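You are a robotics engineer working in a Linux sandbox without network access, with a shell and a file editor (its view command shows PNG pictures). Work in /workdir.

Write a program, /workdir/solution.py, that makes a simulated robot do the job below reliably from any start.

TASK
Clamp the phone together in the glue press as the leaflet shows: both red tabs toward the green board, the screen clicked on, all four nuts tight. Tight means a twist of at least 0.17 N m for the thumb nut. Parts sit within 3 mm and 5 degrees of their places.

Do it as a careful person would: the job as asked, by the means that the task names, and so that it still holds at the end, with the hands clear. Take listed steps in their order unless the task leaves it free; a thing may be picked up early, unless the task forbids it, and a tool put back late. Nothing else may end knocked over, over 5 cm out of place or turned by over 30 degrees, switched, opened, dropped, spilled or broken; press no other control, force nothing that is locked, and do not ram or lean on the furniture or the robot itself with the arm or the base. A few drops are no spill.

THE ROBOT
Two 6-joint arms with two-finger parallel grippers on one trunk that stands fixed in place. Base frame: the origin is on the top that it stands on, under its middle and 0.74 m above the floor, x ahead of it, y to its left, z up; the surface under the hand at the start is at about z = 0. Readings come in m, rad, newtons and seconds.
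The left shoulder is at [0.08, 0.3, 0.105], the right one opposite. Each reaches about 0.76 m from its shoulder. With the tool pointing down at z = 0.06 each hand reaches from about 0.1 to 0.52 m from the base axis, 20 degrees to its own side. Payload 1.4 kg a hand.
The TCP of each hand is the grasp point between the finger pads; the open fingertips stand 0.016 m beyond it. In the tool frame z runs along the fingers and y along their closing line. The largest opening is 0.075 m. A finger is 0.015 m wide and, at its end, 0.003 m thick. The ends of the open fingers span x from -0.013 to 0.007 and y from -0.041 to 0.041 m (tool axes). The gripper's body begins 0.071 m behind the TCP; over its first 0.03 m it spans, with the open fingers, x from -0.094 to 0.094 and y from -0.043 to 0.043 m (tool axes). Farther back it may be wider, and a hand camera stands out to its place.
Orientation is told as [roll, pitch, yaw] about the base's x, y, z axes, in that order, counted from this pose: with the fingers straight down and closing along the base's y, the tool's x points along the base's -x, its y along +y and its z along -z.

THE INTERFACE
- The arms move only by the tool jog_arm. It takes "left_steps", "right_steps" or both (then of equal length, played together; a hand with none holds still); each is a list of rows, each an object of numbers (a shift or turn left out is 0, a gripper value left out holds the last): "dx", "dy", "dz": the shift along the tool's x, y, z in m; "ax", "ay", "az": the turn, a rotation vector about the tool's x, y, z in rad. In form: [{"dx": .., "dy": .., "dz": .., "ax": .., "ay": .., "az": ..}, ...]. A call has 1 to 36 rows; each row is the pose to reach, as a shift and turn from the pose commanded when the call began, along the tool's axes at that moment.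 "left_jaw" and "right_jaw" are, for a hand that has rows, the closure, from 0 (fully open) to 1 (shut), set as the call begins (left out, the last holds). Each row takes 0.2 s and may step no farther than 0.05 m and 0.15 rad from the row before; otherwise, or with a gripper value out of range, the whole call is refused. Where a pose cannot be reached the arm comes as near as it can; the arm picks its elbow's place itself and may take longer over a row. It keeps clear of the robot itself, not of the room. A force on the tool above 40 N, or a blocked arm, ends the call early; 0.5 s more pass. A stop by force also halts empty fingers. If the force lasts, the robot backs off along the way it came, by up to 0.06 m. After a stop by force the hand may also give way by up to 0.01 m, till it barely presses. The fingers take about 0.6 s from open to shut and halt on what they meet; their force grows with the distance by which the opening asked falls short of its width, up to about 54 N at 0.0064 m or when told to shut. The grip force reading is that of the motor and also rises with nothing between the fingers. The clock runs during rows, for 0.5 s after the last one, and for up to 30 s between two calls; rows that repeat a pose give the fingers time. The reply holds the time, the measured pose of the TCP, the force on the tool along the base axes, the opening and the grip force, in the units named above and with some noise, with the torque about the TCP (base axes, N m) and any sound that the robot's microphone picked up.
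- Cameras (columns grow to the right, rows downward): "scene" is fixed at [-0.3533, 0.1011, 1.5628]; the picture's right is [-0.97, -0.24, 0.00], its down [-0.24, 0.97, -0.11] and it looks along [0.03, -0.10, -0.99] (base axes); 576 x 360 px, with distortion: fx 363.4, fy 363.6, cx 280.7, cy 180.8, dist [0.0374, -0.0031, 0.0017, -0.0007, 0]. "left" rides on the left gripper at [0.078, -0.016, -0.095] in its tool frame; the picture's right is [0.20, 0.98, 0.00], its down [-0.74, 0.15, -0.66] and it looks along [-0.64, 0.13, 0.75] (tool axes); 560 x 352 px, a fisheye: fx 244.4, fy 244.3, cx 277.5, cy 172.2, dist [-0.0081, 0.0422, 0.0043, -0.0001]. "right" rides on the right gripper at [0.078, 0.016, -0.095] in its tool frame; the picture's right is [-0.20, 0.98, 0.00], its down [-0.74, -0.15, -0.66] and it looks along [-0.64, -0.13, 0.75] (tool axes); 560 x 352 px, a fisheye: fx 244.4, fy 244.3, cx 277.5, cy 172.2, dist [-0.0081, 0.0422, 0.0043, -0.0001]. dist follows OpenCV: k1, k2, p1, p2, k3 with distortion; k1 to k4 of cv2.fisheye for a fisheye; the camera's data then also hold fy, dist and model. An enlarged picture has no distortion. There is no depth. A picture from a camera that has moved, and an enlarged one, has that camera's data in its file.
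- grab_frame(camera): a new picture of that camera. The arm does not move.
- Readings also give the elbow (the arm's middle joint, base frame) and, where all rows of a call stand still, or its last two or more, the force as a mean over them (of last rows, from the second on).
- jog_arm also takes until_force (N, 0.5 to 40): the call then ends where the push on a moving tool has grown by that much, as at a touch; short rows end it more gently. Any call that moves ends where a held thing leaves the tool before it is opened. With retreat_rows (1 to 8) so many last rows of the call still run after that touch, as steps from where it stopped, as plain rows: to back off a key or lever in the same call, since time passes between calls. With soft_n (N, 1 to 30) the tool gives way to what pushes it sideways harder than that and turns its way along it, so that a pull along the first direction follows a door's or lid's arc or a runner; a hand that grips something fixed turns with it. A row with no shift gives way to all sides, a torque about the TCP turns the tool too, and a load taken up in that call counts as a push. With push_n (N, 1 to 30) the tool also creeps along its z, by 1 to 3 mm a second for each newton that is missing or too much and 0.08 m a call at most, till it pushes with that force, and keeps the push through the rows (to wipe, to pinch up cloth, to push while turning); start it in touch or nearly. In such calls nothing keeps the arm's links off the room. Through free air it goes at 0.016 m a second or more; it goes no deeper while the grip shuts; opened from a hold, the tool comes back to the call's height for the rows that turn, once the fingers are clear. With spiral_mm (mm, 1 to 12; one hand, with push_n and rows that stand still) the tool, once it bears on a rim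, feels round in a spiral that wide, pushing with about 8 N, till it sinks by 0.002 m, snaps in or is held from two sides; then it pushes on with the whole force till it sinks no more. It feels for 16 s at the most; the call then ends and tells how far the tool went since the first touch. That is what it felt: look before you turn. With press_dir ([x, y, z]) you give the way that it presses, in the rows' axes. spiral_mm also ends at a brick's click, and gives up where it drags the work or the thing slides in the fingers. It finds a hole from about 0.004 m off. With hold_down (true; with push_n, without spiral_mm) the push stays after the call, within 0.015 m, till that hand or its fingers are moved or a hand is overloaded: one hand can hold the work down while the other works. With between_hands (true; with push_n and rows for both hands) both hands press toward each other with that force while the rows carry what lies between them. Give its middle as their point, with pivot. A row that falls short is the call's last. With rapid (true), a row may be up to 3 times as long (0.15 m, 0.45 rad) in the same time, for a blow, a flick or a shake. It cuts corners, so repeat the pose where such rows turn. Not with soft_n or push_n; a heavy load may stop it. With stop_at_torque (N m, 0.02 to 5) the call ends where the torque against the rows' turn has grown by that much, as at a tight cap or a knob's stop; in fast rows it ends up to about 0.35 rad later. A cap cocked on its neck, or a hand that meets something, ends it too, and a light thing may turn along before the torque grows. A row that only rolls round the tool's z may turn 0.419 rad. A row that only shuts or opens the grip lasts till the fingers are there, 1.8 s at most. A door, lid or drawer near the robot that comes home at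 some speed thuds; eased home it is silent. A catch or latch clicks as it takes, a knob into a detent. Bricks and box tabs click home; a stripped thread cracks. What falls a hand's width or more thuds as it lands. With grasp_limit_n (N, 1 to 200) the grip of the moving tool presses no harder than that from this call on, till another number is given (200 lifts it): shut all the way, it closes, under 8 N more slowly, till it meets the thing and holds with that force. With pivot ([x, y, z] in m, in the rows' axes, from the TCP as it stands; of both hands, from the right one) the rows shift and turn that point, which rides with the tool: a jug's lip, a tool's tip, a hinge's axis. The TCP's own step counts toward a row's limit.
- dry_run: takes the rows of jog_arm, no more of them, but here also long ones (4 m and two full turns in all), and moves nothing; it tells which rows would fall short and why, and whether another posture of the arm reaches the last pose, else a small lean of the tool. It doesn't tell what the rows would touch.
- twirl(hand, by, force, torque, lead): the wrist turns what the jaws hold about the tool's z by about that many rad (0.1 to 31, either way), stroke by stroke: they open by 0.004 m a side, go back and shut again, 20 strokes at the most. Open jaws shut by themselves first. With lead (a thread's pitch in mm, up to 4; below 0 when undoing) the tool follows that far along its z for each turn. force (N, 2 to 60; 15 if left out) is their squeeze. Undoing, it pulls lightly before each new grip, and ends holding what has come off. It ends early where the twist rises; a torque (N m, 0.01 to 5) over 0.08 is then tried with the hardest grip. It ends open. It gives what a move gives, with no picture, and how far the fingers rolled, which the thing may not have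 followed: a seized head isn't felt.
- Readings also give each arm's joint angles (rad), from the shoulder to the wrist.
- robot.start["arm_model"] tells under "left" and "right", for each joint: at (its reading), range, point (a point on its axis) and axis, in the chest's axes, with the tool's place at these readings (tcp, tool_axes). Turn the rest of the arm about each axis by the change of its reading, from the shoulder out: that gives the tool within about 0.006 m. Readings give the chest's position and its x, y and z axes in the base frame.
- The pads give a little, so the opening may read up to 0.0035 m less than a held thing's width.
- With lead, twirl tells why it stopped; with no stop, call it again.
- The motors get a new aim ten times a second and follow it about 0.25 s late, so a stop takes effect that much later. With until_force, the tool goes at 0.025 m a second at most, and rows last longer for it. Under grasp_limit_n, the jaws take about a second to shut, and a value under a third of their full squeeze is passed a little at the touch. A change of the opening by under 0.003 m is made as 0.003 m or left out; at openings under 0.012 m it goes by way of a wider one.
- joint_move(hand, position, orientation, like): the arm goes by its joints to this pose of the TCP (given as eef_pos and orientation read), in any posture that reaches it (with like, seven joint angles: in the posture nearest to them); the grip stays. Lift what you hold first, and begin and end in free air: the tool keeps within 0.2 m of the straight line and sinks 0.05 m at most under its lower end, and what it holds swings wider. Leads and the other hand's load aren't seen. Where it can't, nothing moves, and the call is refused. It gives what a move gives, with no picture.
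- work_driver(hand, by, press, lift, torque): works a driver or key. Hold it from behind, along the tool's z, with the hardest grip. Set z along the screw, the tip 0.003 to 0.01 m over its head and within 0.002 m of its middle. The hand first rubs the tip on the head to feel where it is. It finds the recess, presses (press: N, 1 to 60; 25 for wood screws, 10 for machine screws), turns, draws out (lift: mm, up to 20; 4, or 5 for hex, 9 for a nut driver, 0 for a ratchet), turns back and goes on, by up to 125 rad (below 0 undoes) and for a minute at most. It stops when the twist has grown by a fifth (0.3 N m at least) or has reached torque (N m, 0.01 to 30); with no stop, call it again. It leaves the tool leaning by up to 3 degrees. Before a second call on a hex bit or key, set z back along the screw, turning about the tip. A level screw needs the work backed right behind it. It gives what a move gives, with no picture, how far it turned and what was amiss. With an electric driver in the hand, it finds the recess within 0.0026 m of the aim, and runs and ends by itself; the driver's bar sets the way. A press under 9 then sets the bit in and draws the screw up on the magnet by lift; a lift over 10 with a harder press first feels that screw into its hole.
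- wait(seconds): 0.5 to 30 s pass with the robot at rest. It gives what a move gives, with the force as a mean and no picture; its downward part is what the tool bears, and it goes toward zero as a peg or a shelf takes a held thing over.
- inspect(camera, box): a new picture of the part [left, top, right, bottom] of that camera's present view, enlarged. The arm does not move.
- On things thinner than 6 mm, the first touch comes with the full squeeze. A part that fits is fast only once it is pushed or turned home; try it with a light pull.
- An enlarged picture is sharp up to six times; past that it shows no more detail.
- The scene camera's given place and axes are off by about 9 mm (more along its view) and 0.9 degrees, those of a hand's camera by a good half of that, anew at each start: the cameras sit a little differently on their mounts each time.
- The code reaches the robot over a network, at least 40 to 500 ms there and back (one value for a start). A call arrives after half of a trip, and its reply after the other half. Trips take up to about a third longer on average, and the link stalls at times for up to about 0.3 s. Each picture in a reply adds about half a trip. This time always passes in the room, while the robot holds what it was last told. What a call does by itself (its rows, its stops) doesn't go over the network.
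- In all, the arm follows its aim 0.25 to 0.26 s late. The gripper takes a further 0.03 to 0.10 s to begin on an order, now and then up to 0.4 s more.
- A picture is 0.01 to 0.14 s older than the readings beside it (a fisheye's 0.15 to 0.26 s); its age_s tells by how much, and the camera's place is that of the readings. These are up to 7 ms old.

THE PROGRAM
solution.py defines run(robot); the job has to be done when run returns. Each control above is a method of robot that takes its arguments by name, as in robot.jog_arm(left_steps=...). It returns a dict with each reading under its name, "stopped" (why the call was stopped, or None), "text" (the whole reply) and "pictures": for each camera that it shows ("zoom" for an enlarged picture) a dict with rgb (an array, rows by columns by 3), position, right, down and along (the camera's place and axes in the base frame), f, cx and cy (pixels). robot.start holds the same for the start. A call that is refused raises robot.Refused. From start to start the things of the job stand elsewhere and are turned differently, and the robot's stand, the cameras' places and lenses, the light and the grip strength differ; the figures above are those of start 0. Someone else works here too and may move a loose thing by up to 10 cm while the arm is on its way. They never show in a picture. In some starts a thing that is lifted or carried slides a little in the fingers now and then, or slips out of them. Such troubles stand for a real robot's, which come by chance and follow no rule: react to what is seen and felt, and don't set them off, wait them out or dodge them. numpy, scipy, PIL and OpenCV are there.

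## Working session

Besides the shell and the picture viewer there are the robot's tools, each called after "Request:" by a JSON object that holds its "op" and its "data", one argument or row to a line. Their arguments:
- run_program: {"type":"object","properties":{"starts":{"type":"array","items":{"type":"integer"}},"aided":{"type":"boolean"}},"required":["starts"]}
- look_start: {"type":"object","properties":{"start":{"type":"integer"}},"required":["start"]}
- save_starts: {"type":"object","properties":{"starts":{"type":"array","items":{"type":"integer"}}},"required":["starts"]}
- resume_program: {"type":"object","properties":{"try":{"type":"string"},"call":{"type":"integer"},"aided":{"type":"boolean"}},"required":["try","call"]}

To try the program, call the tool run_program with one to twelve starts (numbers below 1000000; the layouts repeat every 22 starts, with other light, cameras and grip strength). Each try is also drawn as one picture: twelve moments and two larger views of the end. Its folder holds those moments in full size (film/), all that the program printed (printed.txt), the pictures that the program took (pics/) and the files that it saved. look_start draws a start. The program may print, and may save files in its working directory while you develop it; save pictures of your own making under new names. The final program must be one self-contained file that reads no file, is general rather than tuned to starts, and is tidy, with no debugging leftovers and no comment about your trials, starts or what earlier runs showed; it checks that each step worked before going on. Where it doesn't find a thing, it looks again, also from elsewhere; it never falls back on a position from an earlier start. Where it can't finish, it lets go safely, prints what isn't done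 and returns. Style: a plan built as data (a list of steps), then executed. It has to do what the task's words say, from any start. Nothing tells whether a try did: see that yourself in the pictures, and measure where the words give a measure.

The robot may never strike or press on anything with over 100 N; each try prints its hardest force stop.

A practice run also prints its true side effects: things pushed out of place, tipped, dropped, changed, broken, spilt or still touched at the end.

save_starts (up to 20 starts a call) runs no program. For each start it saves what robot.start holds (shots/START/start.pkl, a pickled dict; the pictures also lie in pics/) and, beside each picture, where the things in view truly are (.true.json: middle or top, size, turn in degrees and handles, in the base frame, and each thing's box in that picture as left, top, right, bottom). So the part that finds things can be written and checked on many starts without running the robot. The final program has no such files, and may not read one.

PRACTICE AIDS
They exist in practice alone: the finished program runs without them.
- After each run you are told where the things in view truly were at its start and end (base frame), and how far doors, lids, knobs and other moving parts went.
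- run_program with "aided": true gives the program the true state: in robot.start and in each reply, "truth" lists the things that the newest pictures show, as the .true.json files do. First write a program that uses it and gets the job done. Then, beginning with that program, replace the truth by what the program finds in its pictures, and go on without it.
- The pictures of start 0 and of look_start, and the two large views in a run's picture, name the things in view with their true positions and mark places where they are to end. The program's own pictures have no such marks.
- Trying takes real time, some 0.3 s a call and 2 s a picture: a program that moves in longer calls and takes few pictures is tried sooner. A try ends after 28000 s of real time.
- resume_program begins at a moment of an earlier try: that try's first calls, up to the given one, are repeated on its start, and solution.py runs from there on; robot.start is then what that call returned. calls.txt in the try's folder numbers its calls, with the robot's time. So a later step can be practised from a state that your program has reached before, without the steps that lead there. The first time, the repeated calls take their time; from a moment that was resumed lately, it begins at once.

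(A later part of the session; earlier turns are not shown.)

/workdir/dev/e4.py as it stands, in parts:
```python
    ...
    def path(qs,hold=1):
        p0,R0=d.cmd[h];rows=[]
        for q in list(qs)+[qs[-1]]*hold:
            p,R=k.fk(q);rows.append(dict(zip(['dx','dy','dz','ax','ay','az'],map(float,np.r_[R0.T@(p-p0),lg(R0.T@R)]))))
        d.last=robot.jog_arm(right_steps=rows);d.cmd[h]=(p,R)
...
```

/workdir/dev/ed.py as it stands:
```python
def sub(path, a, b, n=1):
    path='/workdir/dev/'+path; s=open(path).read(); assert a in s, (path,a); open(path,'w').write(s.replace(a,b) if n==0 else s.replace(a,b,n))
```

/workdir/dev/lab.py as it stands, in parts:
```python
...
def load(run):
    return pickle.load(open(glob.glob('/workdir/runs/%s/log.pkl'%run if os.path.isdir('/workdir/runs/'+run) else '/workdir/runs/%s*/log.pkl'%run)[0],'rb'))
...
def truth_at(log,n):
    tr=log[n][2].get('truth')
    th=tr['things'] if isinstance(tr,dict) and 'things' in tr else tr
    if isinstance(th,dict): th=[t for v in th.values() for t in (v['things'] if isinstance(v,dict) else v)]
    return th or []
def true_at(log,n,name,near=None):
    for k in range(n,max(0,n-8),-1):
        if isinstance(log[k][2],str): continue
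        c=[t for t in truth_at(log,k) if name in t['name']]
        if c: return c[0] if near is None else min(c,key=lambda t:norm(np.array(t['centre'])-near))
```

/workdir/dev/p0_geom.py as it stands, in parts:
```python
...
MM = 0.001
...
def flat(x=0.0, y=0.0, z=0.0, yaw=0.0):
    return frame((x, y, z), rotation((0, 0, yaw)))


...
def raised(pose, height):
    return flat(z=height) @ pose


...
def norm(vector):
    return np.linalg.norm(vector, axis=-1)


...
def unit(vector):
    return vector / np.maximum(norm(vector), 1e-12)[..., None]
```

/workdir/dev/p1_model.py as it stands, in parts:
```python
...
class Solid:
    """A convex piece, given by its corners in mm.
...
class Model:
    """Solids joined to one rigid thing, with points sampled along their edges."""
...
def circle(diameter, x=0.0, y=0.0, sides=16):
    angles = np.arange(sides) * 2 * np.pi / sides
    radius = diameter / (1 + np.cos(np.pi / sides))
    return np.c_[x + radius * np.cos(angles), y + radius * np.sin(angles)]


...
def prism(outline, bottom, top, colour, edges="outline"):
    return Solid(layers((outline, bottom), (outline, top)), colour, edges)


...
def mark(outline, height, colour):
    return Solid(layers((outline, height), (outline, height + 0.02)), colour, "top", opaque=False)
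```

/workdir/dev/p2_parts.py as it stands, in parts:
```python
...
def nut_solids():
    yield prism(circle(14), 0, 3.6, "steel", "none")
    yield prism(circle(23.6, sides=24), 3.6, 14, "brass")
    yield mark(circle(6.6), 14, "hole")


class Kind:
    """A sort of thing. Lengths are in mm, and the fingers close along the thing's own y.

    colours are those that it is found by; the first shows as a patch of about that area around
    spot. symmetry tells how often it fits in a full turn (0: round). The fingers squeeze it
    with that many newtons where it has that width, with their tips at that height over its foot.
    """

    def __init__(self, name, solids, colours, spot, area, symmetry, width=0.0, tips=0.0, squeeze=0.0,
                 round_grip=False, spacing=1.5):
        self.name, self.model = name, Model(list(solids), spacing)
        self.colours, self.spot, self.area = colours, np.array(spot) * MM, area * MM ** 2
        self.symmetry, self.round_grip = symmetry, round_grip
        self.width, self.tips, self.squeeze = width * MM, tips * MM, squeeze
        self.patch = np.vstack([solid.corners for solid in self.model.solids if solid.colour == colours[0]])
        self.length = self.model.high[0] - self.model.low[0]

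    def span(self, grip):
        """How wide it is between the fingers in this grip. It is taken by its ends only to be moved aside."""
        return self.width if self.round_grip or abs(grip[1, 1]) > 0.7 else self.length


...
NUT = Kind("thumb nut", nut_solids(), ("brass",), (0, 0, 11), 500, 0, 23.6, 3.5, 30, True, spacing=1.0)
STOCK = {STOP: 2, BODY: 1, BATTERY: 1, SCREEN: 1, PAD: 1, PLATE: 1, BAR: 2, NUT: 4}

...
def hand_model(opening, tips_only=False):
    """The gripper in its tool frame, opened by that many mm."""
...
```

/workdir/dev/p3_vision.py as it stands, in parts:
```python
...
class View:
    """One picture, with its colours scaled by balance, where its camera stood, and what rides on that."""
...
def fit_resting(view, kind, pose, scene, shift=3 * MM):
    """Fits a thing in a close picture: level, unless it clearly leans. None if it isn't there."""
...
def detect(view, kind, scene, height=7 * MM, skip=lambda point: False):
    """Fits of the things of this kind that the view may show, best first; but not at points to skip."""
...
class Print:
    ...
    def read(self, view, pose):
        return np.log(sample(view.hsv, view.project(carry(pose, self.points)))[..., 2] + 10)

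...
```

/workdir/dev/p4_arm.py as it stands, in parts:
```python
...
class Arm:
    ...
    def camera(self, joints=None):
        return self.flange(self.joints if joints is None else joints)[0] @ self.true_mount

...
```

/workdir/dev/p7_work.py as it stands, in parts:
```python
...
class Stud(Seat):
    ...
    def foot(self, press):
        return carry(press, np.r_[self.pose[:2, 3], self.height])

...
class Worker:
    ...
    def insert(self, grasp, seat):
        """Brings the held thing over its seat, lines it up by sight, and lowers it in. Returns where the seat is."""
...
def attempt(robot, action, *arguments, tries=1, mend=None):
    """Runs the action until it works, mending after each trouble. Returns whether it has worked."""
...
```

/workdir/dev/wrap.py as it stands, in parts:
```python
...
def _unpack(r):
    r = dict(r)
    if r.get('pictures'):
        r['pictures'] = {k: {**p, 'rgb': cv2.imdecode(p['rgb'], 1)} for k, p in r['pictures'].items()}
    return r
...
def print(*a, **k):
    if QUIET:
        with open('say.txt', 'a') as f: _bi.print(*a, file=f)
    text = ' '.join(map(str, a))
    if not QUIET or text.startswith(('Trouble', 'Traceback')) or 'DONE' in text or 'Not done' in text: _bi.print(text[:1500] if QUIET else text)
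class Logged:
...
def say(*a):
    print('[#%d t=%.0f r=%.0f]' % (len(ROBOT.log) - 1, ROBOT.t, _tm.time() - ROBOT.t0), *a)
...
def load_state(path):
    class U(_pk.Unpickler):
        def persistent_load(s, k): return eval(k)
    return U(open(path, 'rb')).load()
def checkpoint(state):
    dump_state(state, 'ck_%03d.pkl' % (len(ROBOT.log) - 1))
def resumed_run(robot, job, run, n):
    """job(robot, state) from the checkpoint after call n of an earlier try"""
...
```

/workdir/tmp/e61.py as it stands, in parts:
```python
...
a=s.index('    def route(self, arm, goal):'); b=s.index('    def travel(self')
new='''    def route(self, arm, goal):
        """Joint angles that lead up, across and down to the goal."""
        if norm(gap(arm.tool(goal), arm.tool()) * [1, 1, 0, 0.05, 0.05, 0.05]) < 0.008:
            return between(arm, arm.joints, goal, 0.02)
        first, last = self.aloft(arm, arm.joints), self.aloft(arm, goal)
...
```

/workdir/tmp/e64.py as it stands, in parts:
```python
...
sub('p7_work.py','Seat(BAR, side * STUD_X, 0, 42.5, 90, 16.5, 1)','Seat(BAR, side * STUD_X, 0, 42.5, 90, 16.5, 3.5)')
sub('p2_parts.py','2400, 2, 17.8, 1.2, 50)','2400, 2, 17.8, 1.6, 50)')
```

```bash
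cd /workdir; cat tmp/mkck.py; sed -n '/#445 /,/#482 /p' runs/025_start28/say.txt | cut -c1-200; for r in 022_start13 022_start9; do echo == $r; grep -A22 "thumb nut is not in the fingers" runs/$r/say.txt | cut -c1-170 | head -30; tail -2 runs/$r/printed.txt; done
```

```text
import sys; sys.path.insert(0,'/workdir/dev'); from lab import *; import lab
run=sys.argv[1]; os.chdir(glob.glob('/workdir/runs/%s*/'%run)[0])
def job(robot):
    w = Worker(robot); w.get_ready(); seats=make_seats(); lab.checkpoint((w,seats))
    for seat in seats[:5]:
        w.fit_part(seat); lab.checkpoint((w,seats))
lab.say=lambda *a:None
logged_run(None,job,old=load(run))
[#445 t=1054 r=1790]   press 0.91 289 [-0.23 -0.2   0.95 -0.08  0.17 -0.  ] f 581
[#445 t=1054 r=1791]   nut 0.94 101 z 52.3 counted 52.85
[#445 t=1054 r=1791] ===== screw nut 3 on cpu 168
[#445 t=1054 r=1791]   sweep left 31
[#445 t=1054 r=1791]   sweep right 31
[#445 t=1054 r=1792] plan left thumb nut direct cost 1.32 hold [  -2.06    0.85   21.83    5.26   -7.87 -112.3 ] open 0.0376
[#448 t=1062 r=1800] things GONE []
[#451 t=1068 r=1808]   close 0.91 98 [ 0.06  3.22  2.53 -0.77 -1.54  0.01] at [468.38  19.12   1.28  -0.13   0.03   0.04] f 931
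[#453 t=1072 r=1811]   down [ 0.25  0.46  0.6   0.05 -0.16 -0.34] [0.7, -1.3, 0.8]
[#454 t=1074 r=1813]   grip 0.0223 26.6 [ 0.65  0.    1.14 -0.    0.35  0.  ]
#456 jog_arm stopped in row 5 (left hand): the held thing left the tool 
[#456 t=1078 r=1818]   STOP [0.2, -1.2, -0.5] [0.0, 0.0, -0.01] 0.0007
Trouble: the thumb nut is not in the fingers.
[#457 t=1079 r=1819] TROUBLE
[#460 t=1081 r=1823] things 
     thumb nut      [446.  48.  -4.   3.  -5.   0.] merit 54 NEW GONE []
[#460 t=1081 r=1824] plan left thumb nut direct cost 0.00 hold [   0.      0.     19.5     0.      0.   -112.51] open 0.0376
[#463 t=1086 r=1829] things GONE []
[#466 t=1090 r=1835]   close 0.86 93 [-1.26  1.35  1.24 -3.75  3.79 -0.1 ] at [444.78  49.84  -3.81  -0.03   0.31  -0.12] f 926
[#468 t=1094 r=1839]   down [ 0.94 -0.51 -0.6  -0.2  -0.24 -0.12] [-0.4, -1.2, 3.9]
[#469 t=1096 r=1841]   grip 0.0227 25.6 [-0.53  0.    0.36 -0.   -0.32 -0.  ]
[#473 t=1102 r=1855]   press 0.95 169 [-0.11 -0.36  0.35 -0.2  -0.04  0.1 ] f 622
[#473 t=1102 r=1855]   load 0 0.89 71 [ 1.43  0.12  0.4  -0.37  0.01  0.17]
[#473 t=1102 r=1855]   off [ 0.63 -1.71  2.34 -0.45  0.26  0.81]
[#475 t=1111 r=1867]   settled [ 0.18  0.02 -0.08 -0.06 -0.11 -0.03]
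[#476 t=1113 r=1870]   lowered 0.0 [ 0.02 -0.13 -0.53 -0.17  0.03  0.04] [0.3, 1.2, -0.1]
[#478 t=1118 r=1879]   pull 1.9 [-0.65  0.4   6.27  0.06  0.12 -0.24] [0.4, -0.6, -1.4] [   0.02    0.91   -1.06    0.08    0.21 -108.39]
[#482 t=1124 r=1891]   press 0.96 177 [ 0.22 -0.14 -0.18 -0.17  0.11  0.25] f 620
== 022_start13
Trouble: the thumb nut is not in the fingers.
[#514 t=1247 r=1528] TROUBLE
[#517 t=1250 r=1532] things 
     thumb nut      [322.  97.  58.  -0.  -0.  -0.] merit 50 NEW GONE []
[#520 t=1257 r=1541]   press 0.96 238 [ 0.31  0.91 -0.17 -0.04 -0.03  0.07] f 570
[#520 t=1257 r=1541]   nut 0.96 104 [-0.11 -0.33 -0.51  0.03 -0.01 -0.  ] z 57.7
[#523 t=1268 r=1554]   stroke 3.50, 25.3 left 0.0224 [-0.63 -0.74 -0.4 ] [-1.28 -1.26 -0.27] [1.4, -2.9, 0.9] [-0.04, -0.02, 0.05]
[#527 t=1280 r=1568]   stroke 3.50, 21.8 left 0.0227 [0.57 1.27 0.75] [-0.91 -1.23  0.14] [0.4, -0.2, 1.4] [-0.17, -0.15, 0.03]
[#531 t=1294 r=1583]   stroke 3.50, 18.3 left 0.023 [1.04 1.99 0.74] [-2.03 -2.17  0.19] [-0.1, -2.0, 0.6] [-0.2, -0.16, 0.07]
[#535 t=1308 r=1599]   stroke 3.50, 14.8 left 0.0224 [0.25 0.32 0.05] [-1.17 -1.63 -0.2 ] [-0.5, -1.5, 0.1] [-0.13, -0.19, 0.05]
[#539 t=1321 r=1612]   stroke 3.50, 11.3 left 0.0227 [-0.35  0.11  0.46] [-1.7 -1.6 -0.3] [1.8, -3.2, 0.7] [0.03, 0.08, 0.09]
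[#543 t=1336 r=1630]   stroke 3.50, 7.8 left 0.023 [-0.44  0.09  0.4 ] [-1.36 -1.65  0.21] [1.1, -0.2, 1.0] [-0.17, -0.14, 0.09]
[#547 t=1349 r=1650]   stroke 3.50, 4.3 left 0.0224 [0.66 1.1  0.64] [-1.16 -1.17  0.39] [0.9, -1.6, 0.3] [-0.15, -0.18, 0.04]
[#551 t=1363 r=1669]   stroke 3.50, 0.8 left 0.0227 [0.08 0.41 0.63] [-1.82 -1.65  0.24] [1.9, -2.3, 0.5] [-0.1, -0.02, 0.02]
[#555 t=1371 r=1679]   stroke 0.81, 0.0 left 0.023 [ 0.02  0.33 -0.08] [-0.47 -1.01 -0.12] [-1.5, 0.7, -3.3] [0.23, 0.15, 0.06]
[#559 t=1374 r=1684]   press 0.96 235 [-1.36 -0.51  0.31 -0.    0.05 -0.24] f 510
[#559 t=1374 r=1684]   nut 0.93 100 [-0.22 -0.1   0.   -0.   -0.02 -0.  ] z 53.1
[#559 t=1374 r=1684] ===== bring nut 1 to bear on its bar cpu 140
[#563 t=1380 r=1692]   press 0.96 285 [-0.89 -0.71 -0.19 -0.19  0.03 -0.16] f 616
[#563 t=1380 r=1692]   nut 0.97 105 [-0.16 -0.4   0.26  0.04 -0.03 -0.  ] z 53.0
[#567 t=1392 r=1708]   stroke 3.07, 0.0 left 0.0227 [0.45 0.1  0.03] [ 0.15  0.5  -0.67] [0.6, -1.2, 0.0] [-0.2, -0.23, 0.08]
[#569 t=1395 r=1711] ===== bring nut 2 to bear on its bar cpu 141
[#573 t=1403 r=1720]   press 0.97 147 [-0.07  0.28 -0.36 -0.03  0.13 -0.03] f 603
Trouble: the clamp bar does not show in its place.
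[#930 t=1879 r=2550] DONE cpu 178
== 022_start9
Trouble: the thumb nut is not in the fingers.
[#358 t=853 r=1045] TROUBLE
[#361 t=855 r=1048] things 
     thumb nut      [437. 136.   1.  -1.  -1.  -0.] merit 54 NEW GONE []
[#361 t=855 r=1050] plan left thumb nut direct cost 0.00 hold [   0.      0.     19.5     0.      0.   -135.01] open 0.0376
[#363 t=858 r=1053] things GONE []
[#365 t=862 r=1057]   close 0.9 97 [-1.02 -0.74  0.54  0.8   0.8   0.01] at [437.48 137.56   0.09  -0.11   0.05   0.01] f 933
[#367 t=865 r=1060]   down [-0.39 -0.06  0.55  0.41 -0.2  -0.07] [-0.2, 0.4, 2.0]
[#368 t=867 r=1061]   grip 0.0227 26.9 [ 0.73  0.   -1.55 -0.    0.37  0.  ]
[#372 t=876 r=1075]   press 0.93 108 [-1.17 -0.37 -0.38 -0.14  0.18 -0.12] f 693
[#372 t=876 r=1076]   load 0 1.0 69 [-1.45  0.06  0.77 -0.06 -0.09 -0.22]
[#372 t=876 r=1076]   off [-1.41 -1.    0.55 -0.06  0.19  0.21]
[#373 t=880 r=1083]   settled [ 0.5  -0.15  0.14  0.17 -0.19 -0.01]
[#374 t=882 r=1085]   lowered 0.0 [-0.55 -0.15  0.4  -0.27  0.48  0.33] [1.0, -0.6, 7.4]
[#376 t=890 r=1095]   pull 3.39 [-1.24  0.05  1.77 -0.01  0.56 -0.12] [1.8, 2.8, -19.0] [  1.02   0.02   0.23  -0.81   0.63 166.52]
[#383 t=902 r=1107]   press 0.91 160 [ 0.36  0.67 -0.79 -0.05  0.37  0.05] f 620
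[#383 t=902 r=1107]   nut 0.97 105 [-0.18 -0.42 -0.01  0.05 -0.02 -0.  ] z 58.2
[#386 t=913 r=1116]   stroke 3.49, 28.4 left 0.0229 [-0.6  -0.28 -0.43] [-0.8 -0.7  0.1] [0.0, -0.7, 0.3] [-0.16, -0.08, 0.06]
[#390 t=926 r=1127]   stroke 3.50, 24.9 left 0.0224 [ 0.25  0.28 -0.01] [-0.37 -0.51 -0.03] [0.2, -1.9, -0.1] [-0.18, -0.12, 0.03]
[#394 t=938 r=1137]   stroke 3.50, 21.4 left 0.0229 [0.57 0.8  0.99] [-1.13 -0.78  0.52] [1.0, -1.3, 1.6] [-0.1, -0.11, 0.03]
[#398 t=950 r=1146]   stroke 3.50, 17.9 left 0.0229 [0.94 0.98 0.32] [-1.47 -1.1   0.11] [0.5, -1.7, 0.6] [-0.13, -0.06, 0.05]
[#402 t=963 r=1157]   stroke 3.50, 14.4 left 0.0224 [-0.04  0.28  0.3 ] [-0.25 -0.08  0.12] [-0.1, -1.7, 0.1] [-0.2, -0.13, 0.06]
[#406 t=975 r=1168]   stroke 3.50, 10.9 left 0.0229 [ 0.5   0.37 -0.22] [-1.24 -0.9  -0.36] [0.8, -1.5, 0.3] [-0.15, -0.01, 0.09]
Trouble: the fingers did not get down beside a nut.
[#819 t=1759 r=2188] DONE cpu 173
```

```bash
cd /workdir; cat tmp/t27.py; python tmp/t27.py 025_start28 nut 450 456 457 460 466 520 790; python - <<'E'
import sys; sys.path.insert(0,'/workdir/dev'); from lab import *
log=load('025_start28')
for t in truth_at(log,466):
    if 'nut' in t['name']: print(t)
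print(np.array(log[0][2]['arm_model']['left']['range']))
E
```

```text
import sys; sys.path.insert(0,'/workdir/dev'); from lab import *; import lab
log=load(sys.argv[1]); names=sys.argv[2].split(',')
for n in map(int,sys.argv[3:]):
    r=log[n][2]; tr=r.get('truth')
    if tr is None: print(n,log[n][0],'no truth'); continue
    th=tr['things'] if isinstance(tr,dict) and 'things' in tr else tr
    if isinstance(th,dict): th=[t for v in th.values() for t in (v['things'] if isinstance(v,dict) else v)]
    print(n,log[n][0],[(t['name'],t.get('centre') or t.get('middle') or t.get('top'),t.get('yaw'),t.get('tilt')) for t in th if any(k in t['name'] for k in names)])
450 jog_arm [('thumb nut', [0.218, 0.096, 0.06], 64.0, 0), ('thumb nut', [0.466, 0.017, 0.007], 178.0, 0), ('thumb nut', [0.011, -0.077, 0.007], 173.0, 0), ('thumb nut', [0.312, 0.024, 0.06], 110.0, 0)]
456 jog_arm [('thumb nut', [0.218, 0.096, 0.06], 64.0, 0), ('thumb nut', [0.444, 0.049, 0.007], -106.0, 180), ('thumb nut', [0.011, -0.077, 0.007], 173.0, 0), ('thumb nut', [0.312, 0.024, 0.06], 110.0, 0)]
457 joint_move [('thumb nut', [0.218, 0.096, 0.06], 64.0, 0), ('thumb nut', [0.444, 0.049, 0.007], -106.0, 180), ('thumb nut', [0.011, -0.077, 0.007], 173.0, 0), ('thumb nut', [0.312, 0.024, 0.06], 110.0, 0)]
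460 grab_frame [('thumb nut', [0.218, 0.096, 0.06], 64.0, 0), ('thumb nut', [0.444, 0.049, 0.007], -106.0, 180), ('thumb nut', [0.011, -0.077, 0.007], 173.0, 0), ('thumb nut', [0.312, 0.024, 0.06], 110.0, 0)]
466 inspect [('thumb nut', [0.218, 0.096, 0.06], 64.0, 0), ('thumb nut', [0.444, 0.049, 0.007], -106.0, 180), ('thumb nut', [0.011, -0.077, 0.007], 173.0, 0), ('thumb nut', [0.312, 0.024, 0.06], 110.0, 0)]
520 inspect [('thumb nut', [0.218, 0.096, 0.06], 64.0, 0), ('thumb nut', [0.36, 0.031, 0.007], -36.0, 180), ('thumb nut', [0.011, -0.077, 0.007], 173.0, 0), ('thumb nut', [0.312, 0.024, 0.06], 110.0, 0)]
790 jog_arm [('thumb nut', [0.218, 0.096, 0.06], 64.0, 0), ('thumb nut', [0.359, 0.031, 0.007], -113.0, 180), ('thumb nut', [0.011, -0.077, 0.007], 173.0, 0), ('thumb nut', [0.312, 0.024, 0.06], 110.0, 0)]
{'name': 'thumb nut', 'centre': [0.218, 0.096, 0.06], 'size': [0.024, 0.024, 0.014], 'yaw': 64.0, 'tilt': 0, 'foot_top_z': [0.053, 0.067]}
{'name': 'thumb nut', 'centre': [0.444, 0.049, 0.007], 'size': [0.024, 0.024, 0.014], 'yaw': -106.0, 'tilt': 180, 'foot_top_z': [0.0, 0.014]}
{'name': 'thumb nut', 'centre': [0.011, -0.077, 0.007], 'size': [0.024, 0.024, 0.014], 'yaw': 173.0, 'tilt': 0, 'foot_top_z': [0.0, 0.014]}
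{'name': 'thumb nut', 'centre': [0.312, 0.024, 0.06], 'size': [0.024, 0.024, 0.014], 'yaw': 110.0, 'tilt': 0, 'foot_top_z': [0.053, 0.067]}
[[-2.5831  3.0194]
 [-1.5359  2.0595]
 [ 0.      0.    ]
 [ 0.0349  3.0543]
 [-1.5359  1.5359]
 [ 0.0349  3.1067]
 [-2.0595  2.0595]]
```

```bash
cd /workdir; cp -r dev tmp/dev_bak6; cat > tmp/mk2.py <<'E'
import sys; sys.path.insert(0,'/workdir/dev'); from lab import *; import lab
os.chdir('/workdir/runs/025_start28')
class R: Refused=ValueError
def job(robot,state):
    w,plan=state
    _,m,*a=plan[0]
    attempt(robot,m,w,*a,tries=1,mend=w.recover)
    lab.checkpoint((w,plan))
resumed_run(None,job,'025_start28',445)
E
python tmp/mk2.py 2>&1 | cut -c1-150 | tail -12; ls runs/025_start28/ck_4*; sed -n 455,464p runs/025_start28/calls.txt | cut -c1-120
```

```text
[#445 t=1054 r=3] plan left thumb nut direct cost 1.32 hold [  -2.06    0.85   21.83    5.26   -7.87 -112.3 ] open 0.0376
[#448 t=1062 r=3] things GONE []
[#451 t=1068 r=4]   close 0.91 98 [ 0.06  3.22  2.53 -0.77 -1.54  0.01] at [468.38  19.12   1.28  -0.13   0.03   0.04] f 931
[#453 t=1072 r=4]   down [ 0.25  0.46  0.6   0.05 -0.16 -0.34] [0.7, -1.3, 0.8]
[#454 t=1074 r=4]   grip 0.0223 26.6 [ 0.65  0.    1.14 -0.    0.35  0.  ]
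#456 jog_arm stopped in row 5 (left hand): the held thing left the tool 
[#456 t=1078 r=4]   STOP [0.2, -1.2, -0.5] [0.0, 0.0, -0.01] 0.0007
Trouble: the thumb nut is not in the fingers.
[#457 t=1079 r=4] TROUBLE
[#460 t=1081 r=5] things 
     thumb nut      [446.  48.  -4.   3.  -5.   0.] merit 54 NEW GONE []
[#460 t=1081 r=5] end
runs/025_start28/ck_445.pkl
runs/025_start28/ck_460.pkl
455 1075.8 s jog_arm
456 1077.8 s jog_arm
457 1078.7 s joint_move
458 1079.6 s joint_move
459 1081.2 s jog_arm
460 1081.4 s grab_frame
461 1083.5 s jog_arm
462 1085.5 s jog_arm
463 1085.6 s grab_frame
464 1087.7 s jog_arm
```

```bash
cd /workdir; cat dev/ed.py; cat > tmp/e70.py <<'E'
from ed import sub
sub('p2_parts.py','''    yield prism(circle(14), 0, 3.6, "steel", "none")
    yield prism(circle(23.6, sides=24), 3.6, 14, "brass")
    yield mark(circle(6.6), 14, "hole")
''','''    yield prism(circle(14), 0, 3.6, "boss", "none")
    yield prism(circle(23.6, sides=24), 3.6, 14, "brass")
    yield mark(circle(6.6), 14, "hole")


def upturned_nut_solids():
    yield prism(circle(23.6, sides=24), 0, 10.4, "brass")
    yield prism(circle(14), 10.4, 14, "boss", "upper")
    yield mark(circle(6.6), 14, "hole")


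def lying_nut_solids():
    for width, ends in ((23.6, (-5.2, 5.2)), (14, (-8.8, -5.2))):
        yield Solid([(x, y, z) for x in ends for y, z in circle(width, 0, 11.8, 24)], "brass")
''')
sub('p2_parts.py','''    with that many newtons where it has that width, with their tips at that height over its foot.
    """

    def __init__(self, name, solids, colours, spot, area, symmetry, width=0.0, tips=0.0, squeeze=0.0,
                 round_grip=False, spacing=1.5):
        self.name, self.model = name, Model(list(solids), spacing)
''','''    with that many newtons where it has that width, with their tips at that height over its foot.
    A thing that has tumbled is a sort of its own; upright tells which sort it was.
    """

    def __init__(self, name, solids, colours, spot, area, symmetry, width=0.0, tips=0.0, squeeze=0.0,
                 round_grip=False, spacing=1.5, upright=None):
        self.name, self.model, self.upright = name, Model(list(solids), spacing), upright or self
''')
sub('p2_parts.py','''STOCK = {''','''UPTURNED_NUT = Kind("upturned nut", upturned_nut_solids(), ("brass",), (0, 0, 8), 500, 0, 23.6, 2.5, 30, True, 1.0, NUT)
LYING_NUT = Kind("lying nut", lying_nut_solids(), ("brass",), (0, 0, 14), 400, 1, 23.6, 5, 30, False, 1.0, NUT)
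STOCK = {''')
E
PYTHONPATH=dev python tmp/e70.py
cat > tmp/nutviews.py <<'E'
import sys,re; sys.path.insert(0,'/workdir/dev'); from lab import *; import lab
def view_at(w,log,n):
    cam=log[n][1]['camera']; arm=next(a for a in w.bench.arms if a.hand==cam)
    k=max(k for k in range(n) if not isinstance(log[k][2],str) and cam+'_joint angles' in log[k][2]); arm.read(log[k][2])
    p=list(lab._unpack(log[n][2])['pictures'].values())[0]
    return View(p,arm.camera(),arm.balance,[(hand_model(round(arm.opening/MM)),arm.fingers)])
def close_nuts(run):
    log=load(run); lab.ROBOT=Logged(None,log,None); kind=None
    cks=sorted(int(f[-7:-4].lstrip('_')) for f in glob.glob('/workdir/runs/%s/ck_*'%run)); cur=None
    for l in open('/workdir/runs/%s/say.txt'%run):
        if '] plan ' in l: kind='nut' in l
        m=re.match(r'\[#(\d+) .*  close .* at \[(.*?)\]',l)
        if m and kind:
            n=int(m[1]); c=max(k for k in cks if k<=n)
            if c!=cur: w,_=lab.load_state('/workdir/runs/%s/ck_%03d.pkl'%(run,c)); cur=c
            p=np.array(m[2].split(),float); pose=flat(*p[:3]*MM)
            scene=[(t.kind.model,t.pose) for t in (w.bench.press,w.bench.leaflet,*w.bench.things) if not(t.kind is NUT and norm(t.pose[:2,3]-pose[:2,3])<.03)]
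            t=true_at(log,n,'nut',pose[:3,3])
            yield n,view_at(w,log,n),pose,scene,t and t['tilt']
if __name__=='__main__':
  for run in sys.argv[1:]:
    for n,v,pose,scene,tilt in close_nuts(run):
        out=[]
        for k,dz in((NUT,0),(UPTURNED_NUT,3.6*MM)):
            f=fit_resting(v,k,raised(pose,dz),scene); out.append('None' if f is None else '%.2f %3d w%5.1f z%5.1f'%(f.support,f.count,f.weight,f.pose[2,3]/MM))
        d=detect(v,LYING_NUT,scene,0)
        print(run,n,'tilt',tilt,'steep %.2f'%unit(v.pose[:3,3]-pose[:3,3])[2],' | '.join(out),'| lying',['%.2f %d'%(f.support,f.count) for f in d[:1]],flush=True)
E
time python tmp/nutviews.py 025_start28 025_start29 025_start51 025_start36 025_start25 025_start27
```

```text
def sub(path, a, b, n=1):
    path='/workdir/dev/'+path; s=open(path).read(); assert a in s, (path,a); open(path,'w').write(s.replace(a,b) if n==0 else s.replace(a,b,n))
025_start28 304 tilt 0 steep 0.85 0.93 100 w 81.1 z  0.9 | 0.80 105 w 82.6 z  4.5 | lying []
025_start28 383 tilt 0 steep 0.86 0.93 100 w 87.6 z  0.3 | 0.77 102 w 83.8 z  3.9 | lying []
025_start28 451 tilt 0 steep 0.85 0.92  99 w 81.2 z  1.4 | 0.74  96 w 77.8 z  4.9 | lying []
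025_start28 466 tilt 180 steep 0.90 0.85  92 w 75.4 z -3.8 | 0.89 118 w 96.1 z  0.0 | lying []
025_start28 520 tilt 180 steep 0.87 0.87  93 w 75.8 z -4.2 | 0.93 121 w 96.7 z -0.4 | lying []
025_start28 572 tilt None steep 0.86 0.81  88 w 72.9 z -4.1 | 0.84 111 w 90.0 z -0.1 | lying []
025_start28 624 tilt 180 steep 0.86 1.00  21 w 19.1 z -6.8 | 0.92  23 w 20.0 z -3.1 | lying []
025_start28 688 tilt 180 steep 0.86 0.89  77 w 61.0 z -4.0 | 0.88  98 w 79.8 z -0.0 | lying []
025_start28 743 tilt None steep 0.85 0.83  70 w 58.0 z -3.6 | 0.88  95 w 76.2 z  0.3 | lying []
025_start29 333 tilt 0 steep 0.85 0.95 103 w 88.7 z  3.1 | 0.69  91 w 76.8 z  6.6 | lying []
025_start29 402 tilt 0 steep 0.86 0.94 102 w 89.7 z -0.0 | 0.70  92 w 79.5 z  3.6 | lying []
025_start29 471 tilt 0 steep 0.85 0.90  97 w 84.3 z  0.5 | 0.61  81 w 70.5 z  4.1 | lying []
025_start29 539 tilt 0 steep 0.47 0.84  91 w 74.6 z -4.1 | 0.63  73 w 56.8 z -0.8 | lying []
025_start29 554 tilt 0 steep 0.84 0.98 106 w 92.8 z  0.9 | 0.68  90 w 78.3 z  4.5 | lying []
025_start51 360 tilt 0 steep 0.86 0.87  94 w 82.4 z  0.5 | 0.61  81 w 71.0 z  4.1 | lying []
025_start51 428 tilt 0 steep 0.86 0.94 102 w 89.8 z  2.7 | 0.69  91 w 77.4 z  6.2 | lying []
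025_start51 496 tilt 0 steep 0.86 0.88  95 w 78.1 z  1.3 | 0.67  89 w 70.3 z  5.0 | lying []
025_start51 564 tilt 0 steep 0.44 0.96 104 w 86.1 z -4.3 | 0.73  83 w 65.5 z -0.5 | lying []
025_start51 580 tilt 0 steep 0.85 0.93 100 w 87.7 z  0.7 | 0.67  89 w 77.4 z  4.3 | lying []
025_start36 291 tilt 0 steep 0.86 0.92  99 w 81.4 z -1.5 | 0.66  87 w 69.8 z  2.1 | lying []
025_start36 356 tilt 0 steep 0.87 0.95 103 w 89.9 z -0.1 | 0.83 109 w 86.9 z  3.4 | lying ['0.57 52']
025_start36 433 tilt 0 steep 0.86 0.92  99 w 82.4 z -1.2 | 0.80 105 w 81.9 z  2.4 | lying []
025_start36 500 tilt 0 steep 0.84 0.96 104 w 88.9 z  3.2 | 0.80 106 w 83.0 z  6.8 | lying []
025_start25 320 tilt 0 steep 0.87 0.94 101 w 89.7 z  0.9 | 0.69  91 w 79.3 z  4.5 | lying []
025_start25 388 tilt 0 steep 0.86 0.97 105 w 89.1 z  0.9 | 0.71  94 w 77.8 z  4.6 | lying ['0.55 52']
025_start25 461 tilt 0 steep 0.85 0.89  96 w 82.0 z -2.5 | 0.67  88 w 72.9 z  1.0 | lying []
025_start25 527 tilt 0 steep 0.87 0.94 102 w 86.7 z  0.1 | 0.68  90 w 76.2 z  3.7 | lying []
025_start27 324 tilt 0 steep 0.86 0.90  97 w 84.6 z  0.3 | 0.82 108 w 88.6 z  4.0 | lying []
025_start27 388 tilt 0 steep 0.87 0.93 100 w 81.0 z -1.3 | 0.76 100 w 76.7 z  2.2 | lying []
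025_start27 456 tilt 0 steep 0.84 0.91  98 w 87.8 z  0.2 | 0.83 109 w 92.4 z  3.9 | lying []
025_start27 523 tilt 0 steep 0.92 0.93 100 w 81.1 z  0.1 | 0.77 101 w 78.1 z  3.6 | lying []
025_start27 538 tilt 0 steep 0.86 0.95  82 w 74.3 z  1.4 | 0.71  78 w 66.2 z  4.9 | lying ['0.51 37']
real	0m49.179s
user	0m48.599s
sys	0m0.491s
```

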